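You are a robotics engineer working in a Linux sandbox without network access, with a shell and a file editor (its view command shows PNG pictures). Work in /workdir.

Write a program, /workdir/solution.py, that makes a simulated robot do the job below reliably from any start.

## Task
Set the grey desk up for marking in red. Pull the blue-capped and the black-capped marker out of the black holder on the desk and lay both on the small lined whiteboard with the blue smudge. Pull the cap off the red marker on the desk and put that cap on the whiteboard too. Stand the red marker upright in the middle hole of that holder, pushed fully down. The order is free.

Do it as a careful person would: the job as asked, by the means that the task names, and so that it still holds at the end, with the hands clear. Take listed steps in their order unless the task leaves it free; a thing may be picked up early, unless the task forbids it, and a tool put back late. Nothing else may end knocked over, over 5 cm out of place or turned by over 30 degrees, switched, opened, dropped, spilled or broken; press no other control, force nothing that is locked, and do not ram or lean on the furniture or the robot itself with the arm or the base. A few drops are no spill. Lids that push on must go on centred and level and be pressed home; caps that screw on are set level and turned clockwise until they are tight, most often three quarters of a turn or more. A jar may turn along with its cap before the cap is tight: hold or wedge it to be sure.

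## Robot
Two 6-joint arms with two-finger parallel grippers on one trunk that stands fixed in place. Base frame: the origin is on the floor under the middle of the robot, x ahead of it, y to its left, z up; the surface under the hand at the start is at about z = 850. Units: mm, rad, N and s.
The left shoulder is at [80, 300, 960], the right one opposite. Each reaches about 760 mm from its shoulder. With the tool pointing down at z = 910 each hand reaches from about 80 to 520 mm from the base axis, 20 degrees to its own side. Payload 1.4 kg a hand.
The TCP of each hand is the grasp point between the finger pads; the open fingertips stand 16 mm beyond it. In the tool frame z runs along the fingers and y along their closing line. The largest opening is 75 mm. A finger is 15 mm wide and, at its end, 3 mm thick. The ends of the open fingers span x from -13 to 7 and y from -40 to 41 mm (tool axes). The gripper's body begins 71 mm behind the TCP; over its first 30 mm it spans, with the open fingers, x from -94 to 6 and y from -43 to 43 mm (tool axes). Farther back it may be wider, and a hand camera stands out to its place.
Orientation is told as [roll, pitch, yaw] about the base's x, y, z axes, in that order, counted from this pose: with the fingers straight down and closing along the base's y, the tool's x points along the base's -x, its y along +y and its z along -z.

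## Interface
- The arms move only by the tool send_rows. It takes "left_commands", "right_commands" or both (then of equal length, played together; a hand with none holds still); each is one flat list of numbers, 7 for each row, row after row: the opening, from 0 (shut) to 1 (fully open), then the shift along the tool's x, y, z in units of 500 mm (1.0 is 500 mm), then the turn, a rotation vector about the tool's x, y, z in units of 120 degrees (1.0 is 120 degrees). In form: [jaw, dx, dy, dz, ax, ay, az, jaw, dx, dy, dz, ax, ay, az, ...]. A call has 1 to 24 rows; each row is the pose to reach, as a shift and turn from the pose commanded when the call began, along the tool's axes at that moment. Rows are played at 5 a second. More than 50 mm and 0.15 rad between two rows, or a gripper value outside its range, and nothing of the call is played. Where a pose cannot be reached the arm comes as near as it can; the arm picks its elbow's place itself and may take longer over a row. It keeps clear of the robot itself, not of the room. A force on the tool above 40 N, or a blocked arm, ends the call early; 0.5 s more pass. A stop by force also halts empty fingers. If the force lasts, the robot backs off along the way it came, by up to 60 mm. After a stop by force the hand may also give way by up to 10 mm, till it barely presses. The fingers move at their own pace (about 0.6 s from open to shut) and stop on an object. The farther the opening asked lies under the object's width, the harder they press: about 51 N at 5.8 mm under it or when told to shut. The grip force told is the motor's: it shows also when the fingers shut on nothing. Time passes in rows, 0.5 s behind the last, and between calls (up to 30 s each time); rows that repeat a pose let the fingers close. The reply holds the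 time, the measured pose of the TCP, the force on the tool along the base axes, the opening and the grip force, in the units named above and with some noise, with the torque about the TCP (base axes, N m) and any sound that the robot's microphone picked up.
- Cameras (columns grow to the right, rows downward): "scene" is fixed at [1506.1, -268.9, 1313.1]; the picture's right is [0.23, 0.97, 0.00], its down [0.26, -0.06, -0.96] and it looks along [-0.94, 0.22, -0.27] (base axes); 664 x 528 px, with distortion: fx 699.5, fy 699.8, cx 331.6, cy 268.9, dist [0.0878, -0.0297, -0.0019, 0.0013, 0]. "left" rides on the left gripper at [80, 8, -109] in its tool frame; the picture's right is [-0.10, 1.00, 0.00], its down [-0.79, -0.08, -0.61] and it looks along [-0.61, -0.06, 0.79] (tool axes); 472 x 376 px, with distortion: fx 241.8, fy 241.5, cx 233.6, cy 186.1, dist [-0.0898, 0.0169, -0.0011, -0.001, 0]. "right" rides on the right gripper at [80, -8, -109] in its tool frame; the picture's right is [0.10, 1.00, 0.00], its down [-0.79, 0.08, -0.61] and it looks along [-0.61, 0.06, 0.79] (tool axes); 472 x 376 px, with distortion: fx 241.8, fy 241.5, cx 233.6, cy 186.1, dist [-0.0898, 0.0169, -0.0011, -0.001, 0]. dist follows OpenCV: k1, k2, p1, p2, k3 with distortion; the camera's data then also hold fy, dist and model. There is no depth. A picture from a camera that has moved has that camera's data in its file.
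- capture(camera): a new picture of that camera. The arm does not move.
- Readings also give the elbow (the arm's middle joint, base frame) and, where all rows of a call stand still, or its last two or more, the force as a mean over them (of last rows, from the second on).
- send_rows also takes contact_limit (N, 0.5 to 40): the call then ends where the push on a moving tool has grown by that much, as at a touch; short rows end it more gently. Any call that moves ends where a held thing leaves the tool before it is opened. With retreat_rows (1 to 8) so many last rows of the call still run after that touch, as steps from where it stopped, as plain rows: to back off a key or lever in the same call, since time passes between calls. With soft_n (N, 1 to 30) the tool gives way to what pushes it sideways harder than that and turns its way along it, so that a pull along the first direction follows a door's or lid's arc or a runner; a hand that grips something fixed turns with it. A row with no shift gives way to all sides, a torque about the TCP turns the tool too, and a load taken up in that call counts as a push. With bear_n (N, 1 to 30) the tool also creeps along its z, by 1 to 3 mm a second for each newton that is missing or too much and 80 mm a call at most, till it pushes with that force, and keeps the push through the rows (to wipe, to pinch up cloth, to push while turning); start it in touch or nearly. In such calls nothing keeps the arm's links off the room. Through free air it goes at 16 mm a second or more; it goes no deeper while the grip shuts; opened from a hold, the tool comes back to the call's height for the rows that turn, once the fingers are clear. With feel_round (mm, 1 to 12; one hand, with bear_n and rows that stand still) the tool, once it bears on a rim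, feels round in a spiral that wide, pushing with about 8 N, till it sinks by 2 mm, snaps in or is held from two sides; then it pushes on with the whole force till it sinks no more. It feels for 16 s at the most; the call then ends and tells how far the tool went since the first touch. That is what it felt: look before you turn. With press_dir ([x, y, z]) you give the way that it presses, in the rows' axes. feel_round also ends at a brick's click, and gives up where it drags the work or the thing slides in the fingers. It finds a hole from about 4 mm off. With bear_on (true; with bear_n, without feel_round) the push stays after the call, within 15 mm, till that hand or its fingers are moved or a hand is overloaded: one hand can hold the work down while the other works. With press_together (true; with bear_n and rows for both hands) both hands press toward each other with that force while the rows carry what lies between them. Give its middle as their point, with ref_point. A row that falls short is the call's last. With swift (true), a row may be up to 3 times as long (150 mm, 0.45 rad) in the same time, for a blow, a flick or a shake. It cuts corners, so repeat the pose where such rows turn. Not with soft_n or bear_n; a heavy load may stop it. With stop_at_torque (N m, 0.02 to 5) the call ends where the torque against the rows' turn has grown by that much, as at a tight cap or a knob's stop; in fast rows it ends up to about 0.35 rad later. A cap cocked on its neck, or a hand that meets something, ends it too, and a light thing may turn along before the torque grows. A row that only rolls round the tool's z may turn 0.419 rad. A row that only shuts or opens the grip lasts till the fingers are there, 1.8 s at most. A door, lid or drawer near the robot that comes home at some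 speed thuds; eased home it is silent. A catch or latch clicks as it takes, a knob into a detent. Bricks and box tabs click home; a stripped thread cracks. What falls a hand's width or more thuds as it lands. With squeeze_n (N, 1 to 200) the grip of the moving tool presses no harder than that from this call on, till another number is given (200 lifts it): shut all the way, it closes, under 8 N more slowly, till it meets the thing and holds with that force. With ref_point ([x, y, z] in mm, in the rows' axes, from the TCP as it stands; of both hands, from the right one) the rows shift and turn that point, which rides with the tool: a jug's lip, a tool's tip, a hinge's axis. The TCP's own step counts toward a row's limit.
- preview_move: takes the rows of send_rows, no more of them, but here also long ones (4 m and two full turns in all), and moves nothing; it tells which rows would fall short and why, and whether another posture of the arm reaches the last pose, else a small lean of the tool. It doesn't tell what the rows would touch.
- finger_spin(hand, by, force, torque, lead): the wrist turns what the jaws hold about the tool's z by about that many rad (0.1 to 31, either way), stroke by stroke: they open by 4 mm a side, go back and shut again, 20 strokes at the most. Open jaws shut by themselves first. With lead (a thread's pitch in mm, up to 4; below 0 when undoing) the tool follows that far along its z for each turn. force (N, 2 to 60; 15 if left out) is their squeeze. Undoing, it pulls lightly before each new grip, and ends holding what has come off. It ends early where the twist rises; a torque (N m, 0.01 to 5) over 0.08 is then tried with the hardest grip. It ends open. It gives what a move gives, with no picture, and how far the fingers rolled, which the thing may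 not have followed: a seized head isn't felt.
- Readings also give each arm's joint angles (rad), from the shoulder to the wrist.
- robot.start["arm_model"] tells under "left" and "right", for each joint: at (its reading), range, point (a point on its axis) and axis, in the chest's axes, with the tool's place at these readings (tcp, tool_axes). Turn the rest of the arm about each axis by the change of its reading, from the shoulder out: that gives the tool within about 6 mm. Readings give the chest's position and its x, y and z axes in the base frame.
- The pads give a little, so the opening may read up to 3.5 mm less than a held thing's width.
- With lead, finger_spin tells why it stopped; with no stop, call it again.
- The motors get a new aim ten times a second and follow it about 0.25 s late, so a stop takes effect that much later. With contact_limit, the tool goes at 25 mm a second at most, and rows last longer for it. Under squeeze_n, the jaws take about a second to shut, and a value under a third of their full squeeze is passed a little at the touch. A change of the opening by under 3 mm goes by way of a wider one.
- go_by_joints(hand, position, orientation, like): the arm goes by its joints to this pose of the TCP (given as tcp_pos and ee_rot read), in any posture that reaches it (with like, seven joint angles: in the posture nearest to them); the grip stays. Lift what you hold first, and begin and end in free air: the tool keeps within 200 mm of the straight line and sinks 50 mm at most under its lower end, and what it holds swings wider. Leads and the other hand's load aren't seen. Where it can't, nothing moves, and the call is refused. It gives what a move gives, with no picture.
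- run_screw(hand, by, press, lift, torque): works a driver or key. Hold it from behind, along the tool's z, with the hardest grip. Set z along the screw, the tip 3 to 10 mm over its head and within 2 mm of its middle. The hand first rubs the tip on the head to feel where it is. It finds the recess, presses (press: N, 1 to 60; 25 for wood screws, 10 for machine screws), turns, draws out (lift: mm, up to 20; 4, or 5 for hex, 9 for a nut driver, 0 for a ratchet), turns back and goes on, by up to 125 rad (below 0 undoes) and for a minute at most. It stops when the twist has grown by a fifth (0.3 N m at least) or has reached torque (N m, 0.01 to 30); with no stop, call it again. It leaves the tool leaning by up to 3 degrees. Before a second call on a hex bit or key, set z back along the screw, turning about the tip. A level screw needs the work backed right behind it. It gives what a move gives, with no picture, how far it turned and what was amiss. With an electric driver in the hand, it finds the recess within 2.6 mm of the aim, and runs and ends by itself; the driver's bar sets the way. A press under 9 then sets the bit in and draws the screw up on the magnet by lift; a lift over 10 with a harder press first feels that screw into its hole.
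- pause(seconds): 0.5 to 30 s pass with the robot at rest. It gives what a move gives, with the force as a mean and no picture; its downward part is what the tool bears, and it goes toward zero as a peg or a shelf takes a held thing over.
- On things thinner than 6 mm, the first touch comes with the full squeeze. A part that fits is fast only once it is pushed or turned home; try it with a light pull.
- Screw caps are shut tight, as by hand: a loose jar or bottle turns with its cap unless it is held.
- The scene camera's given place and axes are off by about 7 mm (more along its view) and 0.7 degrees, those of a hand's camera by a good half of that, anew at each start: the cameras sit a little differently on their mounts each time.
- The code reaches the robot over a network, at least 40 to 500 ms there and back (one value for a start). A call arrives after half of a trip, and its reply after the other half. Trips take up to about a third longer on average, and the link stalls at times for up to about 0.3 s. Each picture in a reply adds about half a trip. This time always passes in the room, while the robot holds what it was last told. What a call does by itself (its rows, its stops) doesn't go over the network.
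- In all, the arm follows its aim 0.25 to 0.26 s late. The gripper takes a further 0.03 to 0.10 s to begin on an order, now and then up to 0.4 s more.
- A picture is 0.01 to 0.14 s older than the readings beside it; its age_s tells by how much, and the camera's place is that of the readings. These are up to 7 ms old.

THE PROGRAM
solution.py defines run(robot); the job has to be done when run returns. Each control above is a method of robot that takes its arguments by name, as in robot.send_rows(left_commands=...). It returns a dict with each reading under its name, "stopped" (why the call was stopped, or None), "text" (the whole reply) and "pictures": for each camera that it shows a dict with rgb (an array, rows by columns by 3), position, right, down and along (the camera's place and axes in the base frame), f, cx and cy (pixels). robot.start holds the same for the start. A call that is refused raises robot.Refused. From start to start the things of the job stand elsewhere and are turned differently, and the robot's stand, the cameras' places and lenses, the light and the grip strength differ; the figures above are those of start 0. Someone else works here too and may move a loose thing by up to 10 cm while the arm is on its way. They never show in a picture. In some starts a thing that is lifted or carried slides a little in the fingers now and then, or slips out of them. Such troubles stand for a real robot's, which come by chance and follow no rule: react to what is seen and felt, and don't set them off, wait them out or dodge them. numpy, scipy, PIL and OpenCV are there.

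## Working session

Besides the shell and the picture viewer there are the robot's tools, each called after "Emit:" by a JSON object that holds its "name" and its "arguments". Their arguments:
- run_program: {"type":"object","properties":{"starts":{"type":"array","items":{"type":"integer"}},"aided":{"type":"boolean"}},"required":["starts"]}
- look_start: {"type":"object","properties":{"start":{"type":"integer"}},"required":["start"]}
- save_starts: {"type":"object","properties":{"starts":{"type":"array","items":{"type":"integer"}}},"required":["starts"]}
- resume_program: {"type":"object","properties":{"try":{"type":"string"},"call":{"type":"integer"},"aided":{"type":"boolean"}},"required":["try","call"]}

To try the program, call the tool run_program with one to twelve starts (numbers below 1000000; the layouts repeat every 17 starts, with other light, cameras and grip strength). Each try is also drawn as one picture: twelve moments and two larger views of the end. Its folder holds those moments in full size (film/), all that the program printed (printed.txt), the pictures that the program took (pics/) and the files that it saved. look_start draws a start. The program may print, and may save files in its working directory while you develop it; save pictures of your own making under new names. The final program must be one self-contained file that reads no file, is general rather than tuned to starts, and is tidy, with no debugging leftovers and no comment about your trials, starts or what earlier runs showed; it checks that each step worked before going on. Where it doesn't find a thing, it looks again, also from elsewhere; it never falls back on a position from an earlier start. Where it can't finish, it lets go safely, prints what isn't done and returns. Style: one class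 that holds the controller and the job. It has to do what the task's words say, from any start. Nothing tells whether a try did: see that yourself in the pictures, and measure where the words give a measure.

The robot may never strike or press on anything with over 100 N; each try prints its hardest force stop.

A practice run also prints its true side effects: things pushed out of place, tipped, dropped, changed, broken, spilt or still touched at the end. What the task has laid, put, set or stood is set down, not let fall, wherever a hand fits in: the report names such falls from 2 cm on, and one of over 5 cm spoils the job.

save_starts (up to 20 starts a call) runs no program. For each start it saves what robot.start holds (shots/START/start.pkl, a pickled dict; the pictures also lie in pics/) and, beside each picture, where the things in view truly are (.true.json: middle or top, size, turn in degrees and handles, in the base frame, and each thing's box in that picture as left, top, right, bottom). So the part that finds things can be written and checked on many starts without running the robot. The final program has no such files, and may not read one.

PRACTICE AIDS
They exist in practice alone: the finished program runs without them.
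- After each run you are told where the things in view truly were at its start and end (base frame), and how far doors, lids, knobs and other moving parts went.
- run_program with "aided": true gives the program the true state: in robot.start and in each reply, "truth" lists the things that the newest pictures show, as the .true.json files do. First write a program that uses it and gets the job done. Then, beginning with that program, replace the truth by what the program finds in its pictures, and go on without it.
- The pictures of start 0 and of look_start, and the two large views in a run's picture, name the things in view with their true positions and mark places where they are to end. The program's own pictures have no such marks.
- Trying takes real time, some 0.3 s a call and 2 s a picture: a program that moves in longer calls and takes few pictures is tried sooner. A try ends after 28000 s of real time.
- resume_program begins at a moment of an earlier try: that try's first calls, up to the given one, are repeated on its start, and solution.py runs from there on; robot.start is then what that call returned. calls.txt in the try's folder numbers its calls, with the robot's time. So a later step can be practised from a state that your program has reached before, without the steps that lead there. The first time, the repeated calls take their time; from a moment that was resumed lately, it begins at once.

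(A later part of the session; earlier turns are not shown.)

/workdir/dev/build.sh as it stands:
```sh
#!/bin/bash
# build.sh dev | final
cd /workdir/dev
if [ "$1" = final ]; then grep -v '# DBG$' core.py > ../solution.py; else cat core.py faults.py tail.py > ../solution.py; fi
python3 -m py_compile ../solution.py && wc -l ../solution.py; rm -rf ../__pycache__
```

```bash
cd /workdir/dev && sed -n 900,1396p core.py
```

```text
                                [30, 66, 4, 3, 3, 0])
            found.append((mark - 0.1, (pose[0] - MIDDLE * pose[1][:, 2]) * [1, 1, 0]))
        DEBUG.say('standing', thing, *[x for f in found[1:] for x in f], ruled_out)  # DBG
        tail = max(found, key=itemgetter(0))[1]
        if tail is not None:
            self.standing[thing] = tail
        return tail is not None

    def see_lying(self, view, thing, spot, reach):
        """The fit of a marker or the cap that lies on the desk within `reach` of a spot, or on the holder; or None."""
        model, flat, fits = self.model(thing), facing(direction(0), UP), []
        top = placed(HOLDER_MIDDLE + CAP_R * UP, *self.holder)[0]
        for middle, half in (np.r_[spot[:2], DESK + 9], reach), (top, (30, 66)):
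            pose, mark = search(marker_score(view, *model), (middle, flat), [*half, 22, 6, 6, 180], 15 * half[0] * half[1])
            prior = np.r_[pose[0][:2], middle[2]], facing(unit(pose[1][:, 2] * [1, 1, 0]), UP)
            fit = fit_edges([view], marker_outline(*model), [pose], prior, [99, 99, 6, 2, 2, 30], slack=view.tilt)
            fits.append((mark ** 2 * fit.match, fit))
            DEBUG.say('lying', thing, mark, fit.match, fit.pose[0], fit.pose[1][:, 2])  # DBG
        merit, fit = max(fits, key=itemgetter(0))
        return fit if merit > 0.4 else None

    def find(self, thing):
        """Looks for a thing in the holder and all over the desk, and notes where it is. Gives its pose if it lies."""
        self.find_holder()
        doubted, self.doubted = self.doubted == thing, None
        if not doubted and self.see_standing(self.look('scene'), thing):
            return None
        first = self.last_seen.get(thing, np.r_[self.holder[0][:2] - [70, 0], DESK])
        for spot, view in self.survey(first, [hand for hand in OTHER if not self.held[hand]]):
            fit = self.see_lying(view, thing, spot, (180, 240))
            if fit:
                self.standing.pop(thing, None)
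                self.last_seen[thing], line = fit.pose[0], placed(spine(thing), *fit.seen[0])
                over = thing != 'red' and self.board and board_margin(self.board, fit.pose[0][None]) > -40
                board = over and see(view, BOARD, self.board)
                if board and board_margin(board, line) > 3:
                    self.laid[thing] = (line - board[0]) @ board[1]
                return fit.pose
            if self.see_standing(view, thing, on_top=True):
                return None
        raise RuntimeError(f'{thing} was not found')

    def check_grip(self, hand):
        """Looks how the held thing sits in the fingers now. It has only slid far if that fits clearly better."""
        view, model = in_frame(self.look(hand), *self.pose(hand)), self.model(self.held[hand])
        known = self.grip[hand][0] * [1, 0, 1], facing(unit(self.grip[hand][1][:, 2] * [1, 0, 1]), UP)
        pose, mark = search(marker_score(view, *model, close=True), known, [30, 1, 12, 0, 30, 1.5])
        stayed, slid = (fit_edges([view], marker_outline(*model), [start], known, sigma) for start, sigma
                        in ((known, [5, 0.7, 2, 1, 3, 1]), (pose, [15, 0.7, 4, 1, 10, 1])))
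        fit = slid if mark > 0.55 and slid.match > stayed.match + 0.07 else stayed
        DEBUG.say('grip', self.held[hand], mark, stayed.match, slid.match, fit.pose[0], fit.pose[1][:, 2], 'was', known[0], known[1][:, 2], 'slid', slid.pose[0], slid.pose[1][:, 2])  # DBG
        if fit.match > 0.3:
            self.grip[hand] = fit.pose

    def close_in(self, hand, model, pose, grip, heading, stand_offs, spread, sigma):
        """Brings the open fingers round a marker, with a look at each stand-off.

        Gives the marker's pose and the tool's pose for the grip.
        """
        views, starts, prior, skew = [], [], pose, np.eye(3)
        goal = hand_pose(grip, pose[0], pose[1][:, 2], heading)
        for back, rise in stand_offs:
            if views:
                self.steer(hand, stood_off(goal, back, rise))
            else:
                self.travel(hand, stood_off(goal, back, rise))
            view = self.look(hand)
            expected = view.pivot + skew @ (pose[0] - view.pivot), skew @ pose[1]
            start, mark = search(marker_score(view, *model, close=bool(views)), expected,
                                 [14, 14, 10, 6, 6, 6] if views else spread)
            views.append(view)
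            fit = max((fit_edges(views, marker_outline(*model), starts + [guess], prior, sigma, slack=view.tilt)
                       for guess in [start] + [expected] * bool(starts)), key=attrgetter('match'))
            DEBUG.say('close_in', model[0], mark, fit.match, fit.pose[0], fit.pose[1][:, 2], 'skew', np.degrees(rotvec_of(fit.skew)))  # DBG
            jumped = len(views) > 1 and np.linalg.norm(fit.pose[0] - pose[0]) > 12
            if mark * fit.match < (0.2 if len(views) > 1 else 0.36) or jumped:
                raise RuntimeError(f'{model[0]} is not where it was seen')
            pose, skew, starts = fit.pose, fit.skew, fit.seen
            origin, axes = hand_pose(grip, pose[0], pose[1][:, 2], heading)
            goal = origin, skew @ axes
        return pose, goal

    # ------------------------------------------------------------ taking and laying

    def pull(self, hand, thing):
        """Pulls a marker straight up out of the holder by its barrel; tells whether it is in reach."""
        self.park(OTHER[hand])
        self.set_gap(hand, 42)
        pose = placed(self.standing[thing] + MIDDLE * UP, *self.holder)[0], self.holder[1]
        stand_offs = (100, 45), (45, 0), (0, 0)
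        options = [(grip_at(along, 9, lean), direction(self.bearing(hand, pose[0]) + swing), abs(swing) / 2 + 2 * along)
                   for along, lean in ((0, 18), (4, 12), (8, 7)) for swing in range(-60, 61, 10)]
        plan = self.choose_grip(hand, pose, options, stand_offs + ((0, 70), (55, 70)), 20, ignore=thing)
        if plan is None:
            return False
        self.doubted, self.last_seen[thing] = thing, pose[0]
        _, goal = self.close_in(hand, self.model(thing, sunk=True), pose, *plan, stand_offs,
                                [25, 25, 15, 5, 5, 0], [20, 20, 6, 1.5, 1.5, 1])
        self.steer(hand, goal, within=2)
        self.seize(hand, thing, plan[0])
        self.doubted = None
        del self.standing[thing]
        self.steer(hand, stood_off(self.pose(hand), 0, HOLE_DEPTH + 40), step=8)
        self.steer(hand, stood_off(self.pose(hand), 55))
        return True

    def pick(self, hand, thing, pose, ways, leans):
        """Picks a lying thing up from above, with the fingertips down on the surface; tells whether it is in reach."""
        self.park(OTHER[hand])
        self.set_gap(hand, 30)
        options = [(grip_at(0 if thing == 'cap' else 3, 10, lean, way), from_above(pose[1][:, 2], np.array(roll)),
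                    roll ** 2 / 15 + abs(lean - leans[0]) + 10 * (way < 0))
                   for way, lean, roll in product(ways, leans, range(-28, 29, 4))]
        beneath = 'holder' if pose[0][2] > HOLDER_TOP - 20 else None
        plan = self.choose_grip(hand, pose, options, ((0, 0), (40, 0)), 18, ignore=beneath)
        if plan is None:
            return False
        seen, goal = self.close_in(hand, self.model(thing), pose, *plan, ((45, 0), (12, 0)),
                                   [25, 25, 15, 6, 6, 15], [30, 30, 6, 2, 2, 30])
        self.last_seen[thing] = seen[0]
        self.steer(hand, stood_off(goal, 7), within=2)
        self.set_gap(hand, 21)
        self.touch_down(hand, 20)
        self.seize(hand, thing, plan[0])
        self.steer(hand, stood_off(self.pose(hand), 35))
        return True

    def take(self, thing, pose, hands):
        """Takes a thing that lies at a pose, or else stands in the holder, with the first free hand that can."""
        for leans, hand in product(((8, 16, 25, 0), (25, 32, 39, -10, -20, -30, -39)), hands):
            if not self.held[hand] and (self.pick(hand, thing, pose, (1, -1), leans) if pose else self.pull(hand, thing)):
                return
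        raise RuntimeError(f'no free hand reaches {thing}')

    def plan_lay(self, hand, spots, cost_of, dip):
        """The best way to lay the held thing, dipping so, at one of the spots: (its pose, the tool's pose) or None."""
        picks, bearings, rolls = np.array(list(product(range(len(spots)), range(0, 360, 10), range(-24, 25, 8)))).T
        line, axes = spine(self.held[hand]), direction(bearings, dip)
        origins = spots[picks] + line[-1] * abs(np.sin(np.radians(dip)))
        tool = hand_pose(self.grip[hand], origins, axes, from_above(axes, rolls))
        now, shoulder = self.pose(hand), self.arms[hand].points[0]
        outward = unit((tool[0] - shoulder) * [1, 1, 0])
        stretch = ((tool[0] - shoulder) * outward).sum(1) - 300 * (tool[1][:, :, 2] * outward).sum(1)
        twist = angle_between(tool[1][:, :, 0], -outward)
        cost = (cost_of(placed(line, origins, facing(axes, UP))) + rolls ** 2 / 20 + twist / 10 +
                np.maximum(stretch - 415, 0) + np.maximum(twist - 100, 0) + np.maximum(390 - tool[0][:, 0], 0) / 2)
        if now[1][2, 2] < -0.8:
            cost += np.linalg.norm(tool[0] - now[0], axis=1) / 5 + angle_between(tool[1][:, :, 0], now[1][:, 0]) / 5
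        order = np.argsort(cost)
        for batch in (order[:150], order[150:6000:20]):
            best = self.choose(hand, (tool[0][batch], tool[1][batch]), cost[batch], ((0, 0), (0, 35)), room=30)
            if best is not None:
                best = batch[best]
                return (origins[best], facing(axes[best], UP)), (tool[0][best], tool[1][best])
        return None

    def plan_on_board(self, hand, dip):
        others = [placed(points, *self.board) for points in self.laid.values()]

        def cost_of(points):
            margin, apart = board_margin(self.board, points), np.full(len(points), np.inf)
            for other in others:
                apart = np.minimum(apart, np.linalg.norm(points[:, :, None] - other, axis=-1).min((1, 2)))
            cost = (2 * np.maximum(50 - margin, 0) + 2 * np.maximum(48 - apart, 0) +
                    np.linalg.norm(points.mean(1) - self.board[0], axis=1) / 10)
            return np.where((margin > 18) & (apart > 28), cost, np.inf)

        grid = np.array(list(product(np.arange(-105, 106, 15.0), np.arange(-75, 76, 15.0), [CAP_R])))
        return self.plan_lay(hand, placed(grid, *self.board), cost_of, dip)

    def plan_on_desk(self, hand, dip):
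        """A place between the arms, across the right hand's line of reach."""
        def cost_of(points):
            middle, axis = points.mean(1), points[:, -1] - points[:, 0]
            wanted = np.array([420, 30 if hand == 'right' and self.held[hand] != 'red' else -70, DESK])
            across = angle_between(axis, direction(self.bearing('right', middle)))
            return np.linalg.norm(middle - wanted, axis=1) / 3 + np.abs(across - 85)

        grid = np.array(list(product(np.arange(400, 481, 20.0), np.arange(-260, 141, 20.0), [DESK + CAP_R])))
        return self.plan_lay(hand, grid, cost_of, dip)

    def lay(self, hand, on_board):
        """Lays the held thing down flat, on the whiteboard if asked and within reach; tells whether it lies there."""
        thing = self.held[hand]
        self.park(OTHER[hand])
        for _ in range(3):
            if on_board:
                self.find_board()
            self.check_grip(hand)
            for dip in (0, 10, -10, 20, -20):
                plan = self.plan_on_board(hand, dip) if on_board else None
                pose, goal = plan or self.plan_on_desk(hand, dip) or (None, None)
                if goal:
                    break
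            else:
                raise RuntimeError(f'there is no room to lay {thing} down')
            origin, axes = self.pose(hand)
            if np.linalg.norm(origin - goal[0]) < 55 and np.linalg.norm(rotvec_of(axes.T @ goal[1])) < 0.25:
                break
            self.travel(hand, stood_off(goal, 0, 35))
        self.steer(hand, stood_off(goal, 0, 14))
        if not self.touch_down(hand, 44):
            raise RuntimeError(f'{thing} did not touch down')
        self.release(hand, 24)
        self.last_seen[thing] = pose[0]
        if plan:
            self.laid[thing] = (placed(spine(thing), *pose) - self.board[0]) @ self.board[1]
        self.steer(hand, stood_off(self.pose(hand), 35))
        return bool(plan)

    # ------------------------------------------------------------ the steps of the job

    def prepare(self):
        for thing in ('blue', 'black'):
            self.find(thing)
        for hand in ('right', 'left'):
            self.calibrate_wrist(hand)
        self.calibrate_scene()

    def hand_with(self, thing):
        return next((hand for hand in OTHER if self.held[hand] == thing), None)

    def put_on_board(self, thing):
        """Lays a thing on the whiteboard, by way of the desk if the hand that reaches it does not reach the board.

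        What has fallen onto the whiteboard is taken up once more and laid properly.
        """
        for _ in range(3):
            if not self.hand_with(thing):
                self.find_board()
                pose = self.find(thing)
                if thing in self.laid and thing not in self.fallen:
                    return
                self.fallen.discard(thing)
                self.laid.pop(thing, None)
                self.take(thing, pose, ('left', 'right'))
            if self.lay(self.hand_with(thing), on_board=True):
                return
        raise RuntimeError(f'no hand brings {thing} to the whiteboard')

    def red_grip_is_good(self):
        origin, axis = self.grip['right'][0], self.grip['right'][1][:, 2]
        along = MIDDLE - origin[0] / axis[0]
        return axis[0] < 0 and 60 < along < 94 and 0 < np.degrees(np.arcsin(-axis[2])) < 35

    def hold_red(self):
        """Gets the red marker into the right hand with its tail on the camera's side, laying it down anew if need be."""
        for _ in range(4):
            hand = self.hand_with('red')
            if hand:
                self.check_grip(hand)
                if hand == 'right' and self.red_grip_is_good():
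                    return
                self.lay(hand, on_board=False)
            pose = self.find('red')
            if not (pose and self.pick('right', 'red', pose, [1], (15, 21, 9))):
                self.take('red', pose, ('right', 'left'))
        raise RuntimeError('the red marker does not sit well in the right hand')

    def uncap(self):
        """The right hand holds the red marker upright and the left one pulls the cap off it."""
        self.hold_red()
        self.park('left')
        self.set_gap('left', 36)
        spots = np.array(list(product((450.0, 410, 370), (0, -60, 60), (DESK + 230, DESK + 270))))
        poses = hand_pose(self.grip['right'], spots, UP, np.tile(direction(70), (len(spots), 1)))
        best = self.choose('right', poses, np.abs(spots - spots[0]).sum(1) / 4, ((0, 0), (0, -130)), room=50) or 0
        self.travel('right', (poses[0][best], poses[1][best]))
        self.check_grip('right')
        origin, axes = self.pose('right')
        pose = origin + axes @ self.grip['right'][0], axes @ self.grip['right'][1]
        _, goal = self.close_in('left', self.model('red'), pose, grip_at(53, 6, 5), direction(-65),
                                ((100, -35), (45, 0), (0, 0)), [30, 30, 25, 9, 9, 0], [15, 15, 15, 4, 4, 1])
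        self.steer('left', goal, within=2)
        self.seize('left', 'cap', grip_at(2, 6, 5))
        try:
            self.pull_apart(pose[1][:, 2])
        except RuntimeError:
            self.sort_out_red()
            raise
        self.capped = False
        self.steer('left', stood_off(self.pose('left'), 70))

    def pull_apart(self, axis):
        """Pulls the hands apart along the marker, harder each time, until the cap comes off."""
        def apart():
            return (self.pose('left')[0] - self.pose('right')[0]) @ axis

        before, rest = apart(), {hand: self.motors[hand].aim for hand in OTHER}
        per_newton = {'left': self.pushing('left', axis), 'right': self.pushing('right', -axis)}
        for force in (14, 18, 22, 0):
            try:
                self.play({hand: np.linspace(self.motors[hand].aim, rest[hand] + force * per_newton[hand], 17)[1:]
                           for hand in OTHER})
            except RuntimeError:
                if not (all(self.held.values()) and 'blocked' in str(self.reading['stopped'])):
                    raise
            DEBUG.say('pull', force, apart() - before)  # DBG
            if apart() > before + 45:
                return
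        raise RuntimeError('the cap does not come off')

    def sort_out_red(self):
        """After a pull that went wrong, looks whether the cap is off and which hand has what."""
        if self.held['left'] and self.held['right']:
            self.release('left', 36)
            return
        hand = 'left' if self.held['left'] else 'right'
        if self.held[hand]:
            view = in_frame(self.look(hand), *self.pose(hand))
            whole = grip_at(53, 6, 5) if hand == 'left' else self.grip[hand]
            rest = (self.grip[hand], ['cap']) if hand == 'left' else (whole, ['plug', 'barrel', 'neck'])
            marks = [search(marker_score(view, 'red', parts), grip, [25, 1, 12, 0, 25, 1.5])[1]
                     for grip, parts in ((whole, ['barrel', 'cap']), rest)]
            self.capped = marks[0] > 0.7 or (hand == 'right' and marks[0] > marks[1])
            if self.capped:
                self.held[hand], self.grip[hand] = 'red', whole
                self.last_seen.pop('cap', None)

    def sight_red(self, expected, spread, sunk=False):
        """The red marker's tail and axis about the middle hole, from the left hand's camera.

        The scene's camera helps where the arms do not hide the marker from it.
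        """
        views, model = [], self.model('red', sunk)
        for camera in ('scene', 'left'):
            view = self.look(camera)
            holder = see(view, HOLDER, self.holder)
            if holder:
                views.append(in_frame(view, *holder))
            elif camera == 'left':
                raise RuntimeError('the left hand does not see the holder')
        origin, axes = self.holder
        prior = (expected - origin) @ axes + MIDDLE * UP, np.eye(3)
        scores = [marker_score(view, *model) for view in views]
        pose, _ = search(lambda *poses: np.mean([score(*poses) for score in scores], 0), prior,
                         [spread, spread, spread, 9, 9, 0], 40000)
        marks = [score(pose[0][None], pose[1][None])[0] for score in scores]
        views = views if marks[0] > 0.4 else views[-1:]
        fit = fit_edges(views, marker_outline(*model), [pose] * len(views), prior, [30, 30, 30, 6, 6, 1])
        axis = fit.pose[1][:, 2]
        DEBUG.say('sight', len(views), marks, fit.match, 'tail', axes @ (fit.pose[0] - MIDDLE * axis), 'axis', axes @ axis, 'c66', axes @ (fit.pose[0] - 5 * axis))  # DBG
        if marks[-1] < 0.6 or fit.match < 0.3:
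            raise RuntimeError('the red marker does not show at the holder')
        return axes @ (fit.pose[0] - MIDDLE * axis), axes @ axis

    def watch_holder(self):
        """Sets the left hand's camera beside the holder, looking across the right hand's line; each time elsewhere."""
        self.set_gap('left', FULL_GAP)
        swings, distance = np.roll([-15, -30, 0, 15], -self.watches), 280 + 20 * (self.watches % 3)
        self.watches += 1
        if not self.aim_camera('left', self.holder[0], distance, (34, 28, 40, 22), swings):
            raise RuntimeError('the left hand cannot see the holder')

    def stand_red(self):
        """Brings the red marker's tail over the middle hole by sight, lowers it in and pushes it down."""
        if not self.hand_with('red') and self.find('red') is None and self.check_red():
            return
        self.hold_red()
        self.find_holder()
        swings = np.arange(-50, 51, 10.0)
        poses = hand_pose(self.grip['right'], self.holder[0] + MIDDLE * UP, UP,
                          direction(self.bearing('right', self.holder[0]) + swings))
        self.park('left')
        best = self.choose('right', poses, np.abs(swings) / 2, ((0, 40), (0, 12)), room=10)
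        if best is None:
            raise RuntimeError('the right hand cannot reach the holder')
        self.travel('right', (poses[0][best] + 40 * UP, poses[1][best]))
        self.watch_holder()
        tail = self.grip['right'][0] - MIDDLE * self.grip['right'][1][:, 2]

        def tail_at(pose):
            return pose[0] + pose[1] @ tail

        def line_up(expected, spread):
            """The tool's pose that has the marker upright with its tail in the hole's mouth."""
            offset, axis = self.sight_red(self.holder[0] + expected, spread)
            pose = self.pose('right')
            axes = turn(np.cross(axis, UP) * (angle_between(axis, UP) > 1.2)) @ pose[1]
            return tail_at(pose) - offset - axes @ tail, axes

        def off(seat):
            return tail_at(self.pose('right')) - tail_at(seat)

        seat = line_up(tail_at(self.pose('right')) - self.holder[0], 30)
        for _ in range(5):
            self.steer('right', stood_off(seat, 0, 17), step=8)
            seat = line_up(off(seat), 15)
            for height in (11, 7, 4, 3.3, 2.6, 2):
                self.steer('right', stood_off(seat, 0, height), step=3)
                if height <= 4 and np.linalg.norm(off(seat)[:2]) < 0.9:
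                    break
            self.steer('right', stood_off(seat, 0, -7), step=2.5, loaded=True)
            DEBUG.say('entered', off(seat))  # DBG
            if off(seat)[2] < -3.5:
                break
        else:
            raise RuntimeError('the red marker does not go into the hole')
        self.steer('right', stood_off(seat, 0, 10 - HOLE_DEPTH), step=4, loaded=True)
        self.touch_down('right', 20)
        motors = self.motors['right']
        rest = self.joints['right'] + motors.bias
        for aim in (rest + DEAD_BAND * motors.drag + self.pushing('right', -5 * UP), rest):
            self.play({'right': np.linspace(motors.aim, aim, 4)})
        offset, _ = self.sight_red(self.holder[0] + off(seat), 10, sunk=True)
        if offset[2] > 6 - HOLE_DEPTH:
            raise RuntimeError('the red marker does not go fully down')
        self.release('right', 34)
        self.standing['red'], self.seated = -HOLE_DEPTH * UP, True
        self.steer('right', stood_off(self.pose('right'), 60, 5))

    def check_red(self):
        """Looks whether the red marker stands upright and fully down in the middle hole."""
        self.park('right')
        self.find_holder()
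        self.watch_holder()
        self.seated = False
        offset, axis = self.sight_red(placed(self.standing['red'], *self.holder)[0], 12, sunk=True)
        self.seated = offset[2] < 4 - HOLE_DEPTH and np.linalg.norm(offset[:2]) < 8 and angle_between(axis, UP) < 10
        return self.seated

    def check_board(self):
        """Looks at the whiteboard and forgets each thing that does not lie on it."""
        self.find_board()
        unseen = set(self.laid)
        for _, view in islice(self.survey(self.board[0]), 2):
            board = see(view, BOARD, self.board)
            for thing in sorted(unseen) if board else []:
                fit = self.see_lying(view, thing, board[0], (150, 150))
                if fit and board_margin(board, placed(spine(thing), *fit.seen[0])) > 3:
                    unseen.remove(thing)
            if not unseen:
                break
        for thing in unseen:
            del self.laid[thing]

    def check(self):
        self.check_red()
        self.check_board()
        self.checked = True

    def steps(self):
        """The steps of the job in their order: name, whether it is done, whether it can begin, how to do it."""
        laying = [(f'lay {thing} on the whiteboard', thing in self.laid, thing != 'cap' or not self.capped,
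                   partial(self.put_on_board, thing)) for thing in ('blue', 'black', 'cap')]
        cleared = not any(thing in self.standing or self.hand_with(thing) for thing in ('blue', 'black'))
        steps = [*laying[:2], ('pull the cap off red', not self.capped, cleared, self.uncap), laying[2],
                 ('stand red in the middle hole', self.seated, not self.capped, self.stand_red)]
        done = all(step[1] for step in steps)
        return steps + [('check the desk', done and self.checked, done, self.check)]

    def back_off(self):
        """Takes each hand that is near something away from it: up with a load, back without."""
        for hand in OTHER:
            pose = self.pose(hand)
            if min(self.clearance(hand, *pose)) < 35:
                moves = [(0, 45), (20, 45), (0, 25)] if self.held[hand] else [(50, 10), (50, 35), (30, 0), (0, 40)]
                goals = [stood_off(pose, *move) for move in moves]
                best = self.choose(hand, tuple(map(np.array, zip(*goals))), range(len(goals)), room=0)
                try:
                    self.steer(hand, goals[best or 0], step=10)
                except (RuntimeError, self.robot.Refused) as trouble:
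                    print(f'Could not back off: {trouble}.')

    def attempt(self, name, step):
        try:
            DEBUG.say('=====', name)  # DBG
            step()
        except (RuntimeError, self.robot.Refused) as trouble:
            print(f'Could not {name}: {trouble}.')
            self.back_off()

    def let_go(self, things):
        for thing in things:
            if self.hand_with(thing):
                self.attempt(f'put {thing} down', partial(self.lay, self.hand_with(thing), on_board=False))

    def run(self):
        for hand in OTHER:
            self.calibrate_camera(hand)
        self.attempt('get to know the desk', self.prepare)
        for _, index in product(range(4), range(len(self.steps()))):
            for _ in range(3):
                name, done, ready, step = self.steps()[index]
                if ready and not done:
                    self.checked = False
                    self.attempt(name, step)
            self.let_go(['blue', 'black'] + ['cap'] * (name == 'lay cap on the whiteboard'))
        self.let_go(['cap', 'red'])
        for hand in OTHER:
            self.attempt(f'take the {hand} hand away', partial(self.park, hand))
        undone = [name for name, done, _, _ in self.steps() if not done]
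        print('Not done: ' + '; '.join(undone) + '.' if undone else 'The desk is set up.')


def run(robot):
    DeskSetter(robot).run()
```

```bash
cd /workdir/dev && cat faults.py tail.py
```

```text
FAULTS = {
 0: [('blue', 'lay travel', 0, 0.7), ('cap', 'lay travel', 0, 0.5)],
 1: [('blue', 'pull steer', 0, 0.6), ('open red', 'park', 0, 0.5)],
 2: [('black', 'lay travel', 0, 0.15), ('red', 'uncap travel', 0, 0.6)],
 4: [('black', 'lay travel', 0, 0.8), ('open red', 'stand_red travel', 0, 0.5)],
 5: [('red', 'pick steer', 0, 0.9), ('cap', 'uncap steer', 0, 0.5)],
 6: [('blue', 'lay travel', 0, 0.4), ('red', 'uncap travel', 0, 1.0)],
 7: [('black', 'pull steer', 1, 0.3), ('open red', 'stand_red steer', 0, 0.9)],
 8: [('black', 'pull steer', 0, 0.45), ('open red', 'stand_red travel', 0, 0.4)],
 9: [('red', 'uncap travel', 0, 0.3), ('cap', 'lay travel', 0, 0.8)],
 13: [('blue', 'pull steer', 1, 0.5), ('open red', 'stand_red travel', 0, 0.2)],
}


# ======================================================= development harness
import pickle as _pk, time as _tm, os as _os, traceback as _tb
np.set_printoptions(precision=2, suppress=True, linewidth=200)
_LAYOUT = {(463, 185): 0, (468, 86): 1, (442, 252): 2, (466, 182): 4, (471, 255): 5, (465, 188): 6, (438, 208): 7, (471, 176): 8, (458, 159): 9, (472, 159): 10, (470, 229): 11, (467, 208): 12, (456, 301): 13, (543, 171): 14, (397, 108): 15, (478, 258): 16}
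class _Debug:
    n = 0; draw = None; rob = None
    out = None
    def put(s, *a): print(*a, file=s.out, flush=True)
    def say(s, *a):
        s.put('[%d]' % s.n, *[('%.2f' % x if isinstance(x, (float, np.floating)) else np.round(x, 2) if isinstance(x, list) else x) for x in a])
    def fit(s, views, outline, poses, seen, match):
        if s.draw: s.draw(s.n, views, outline, poses, seen, match)
DEBUG = _Debug()
class _Proxy:
    def __init__(s, r):
        s.r = r; s.start = r.start; s.Refused = r.Refused; s.log = [('start', {}, r.start)]; s.prev = {}; s.t0 = _tm.time()
        s.truth(r.start); s.faults = []; s.D = None
        b = [t for t in r.start.get('truth') or [] if t['name'] == 'lap whiteboard' and 'centre' in t]
        if b and getattr(r, 'replay', False) is not True: s.faults = [list(f) for f in FAULTS.get(_LAYOUT.get(tuple(int(x) for x in b[0]['centre'][:2])), [])]
    def inject(s, k):
        import inspect
        stack = [f.function for f in inspect.stack(0)]
        f = s.faults[0]; thing, where, nth, share = f
        hand = s.D.hand_with(thing.replace('open ', ''))
        if not hand or hand + '_commands' not in k or not all(w in stack for w in where.split()) or (thing == 'open red' and s.D.capped): return
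        f[2] -= 1
        if f[2] >= 0: return
        rows = np.array(k[hand + '_commands']).reshape(-1, 7); j = int(round(share * (len(rows) - 1)))
        rows = np.vstack([rows] + [rows[-1:]] * max(min(j + 5, 24) - len(rows), 0)); j = min(j, len(rows) - 5)
        rows[j:j + 2, 0] = 0.35; k[hand + '_commands'] = rows.ravel().tolist(); s.faults.pop(0)
        print('   FAULT [%d]' % (DEBUG.n + 1), thing, where, nth, share)
    def truth(s, o):
        names = ('blue marker', 'black marker', 'red marker', 'desk marker holder', 'lap whiteboard', 'marker cap')
        T = [t for t in o.get('truth') or [] if t['name'] in names and 'centre' in t]
        for t in T:
            key = (t['name'], tuple(t['centre']))
            if t['name'] == 'marker cap' and any(u['name'].endswith('marker') and 50 < np.linalg.norm(np.subtract(u['centre'], t['centre'])) < 60 for u in T): continue
            old = s.prev.get(t['name'])
            if old is None or np.linalg.norm(np.subtract(old, t['centre'])) > 1.9:
                DEBUG.put('        T', t['name'], t['centre'], 'yaw', t['yaw'], 'tilt', t['tilt']); s.prev[t['name']] = t['centre']
    def __getattr__(s, name):
        def call(**k):
            if name == 'send_rows' and s.faults: s.inject(k)
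            o = getattr(s.r, name)(**k); s.log.append((name, k, o)); DEBUG.n = len(s.log) - 1
            for l in o['text'].split('\n'):
                if l and not l.startswith(('left_', 'right_', 'chest', 't:', 'taken')) and 'joints allow' not in l and 'stops so far' not in l: print('   !! [%d]' % DEBUG.n, l[:150])
            s.truth(o)
            if len(s.log) > 900: raise SystemError('too many calls')
            return o
        return call
def run(robot):
    import builtins
    DEBUG.out = open('debug.txt', 'w')
    def both(*a, **k):
        builtins.print(*a, **k)
        if 'file' not in k: builtins.print(*a, file=DEBUG.out)
    globals()['print'] = both
    p = _Proxy(robot)
    try: p.D = DeskSetter(p); p.D.run()
    except Exception: print(_tb.format_exc())
    finally:
        print('calls', len(p.log), 'pictures', sum(n == 'capture' for n, k, o in p.log), 'real s', round(_tm.time() - p.t0), 'cpu', round(_tm.process_time()))
        if getattr(robot, 'replay', False) is not True: _pk.dump(p.log, open('log.pkl', 'wb'))
```

```bash
cd /workdir/dev && ./build.sh dev
```

```text
1473 ../solution.py
```

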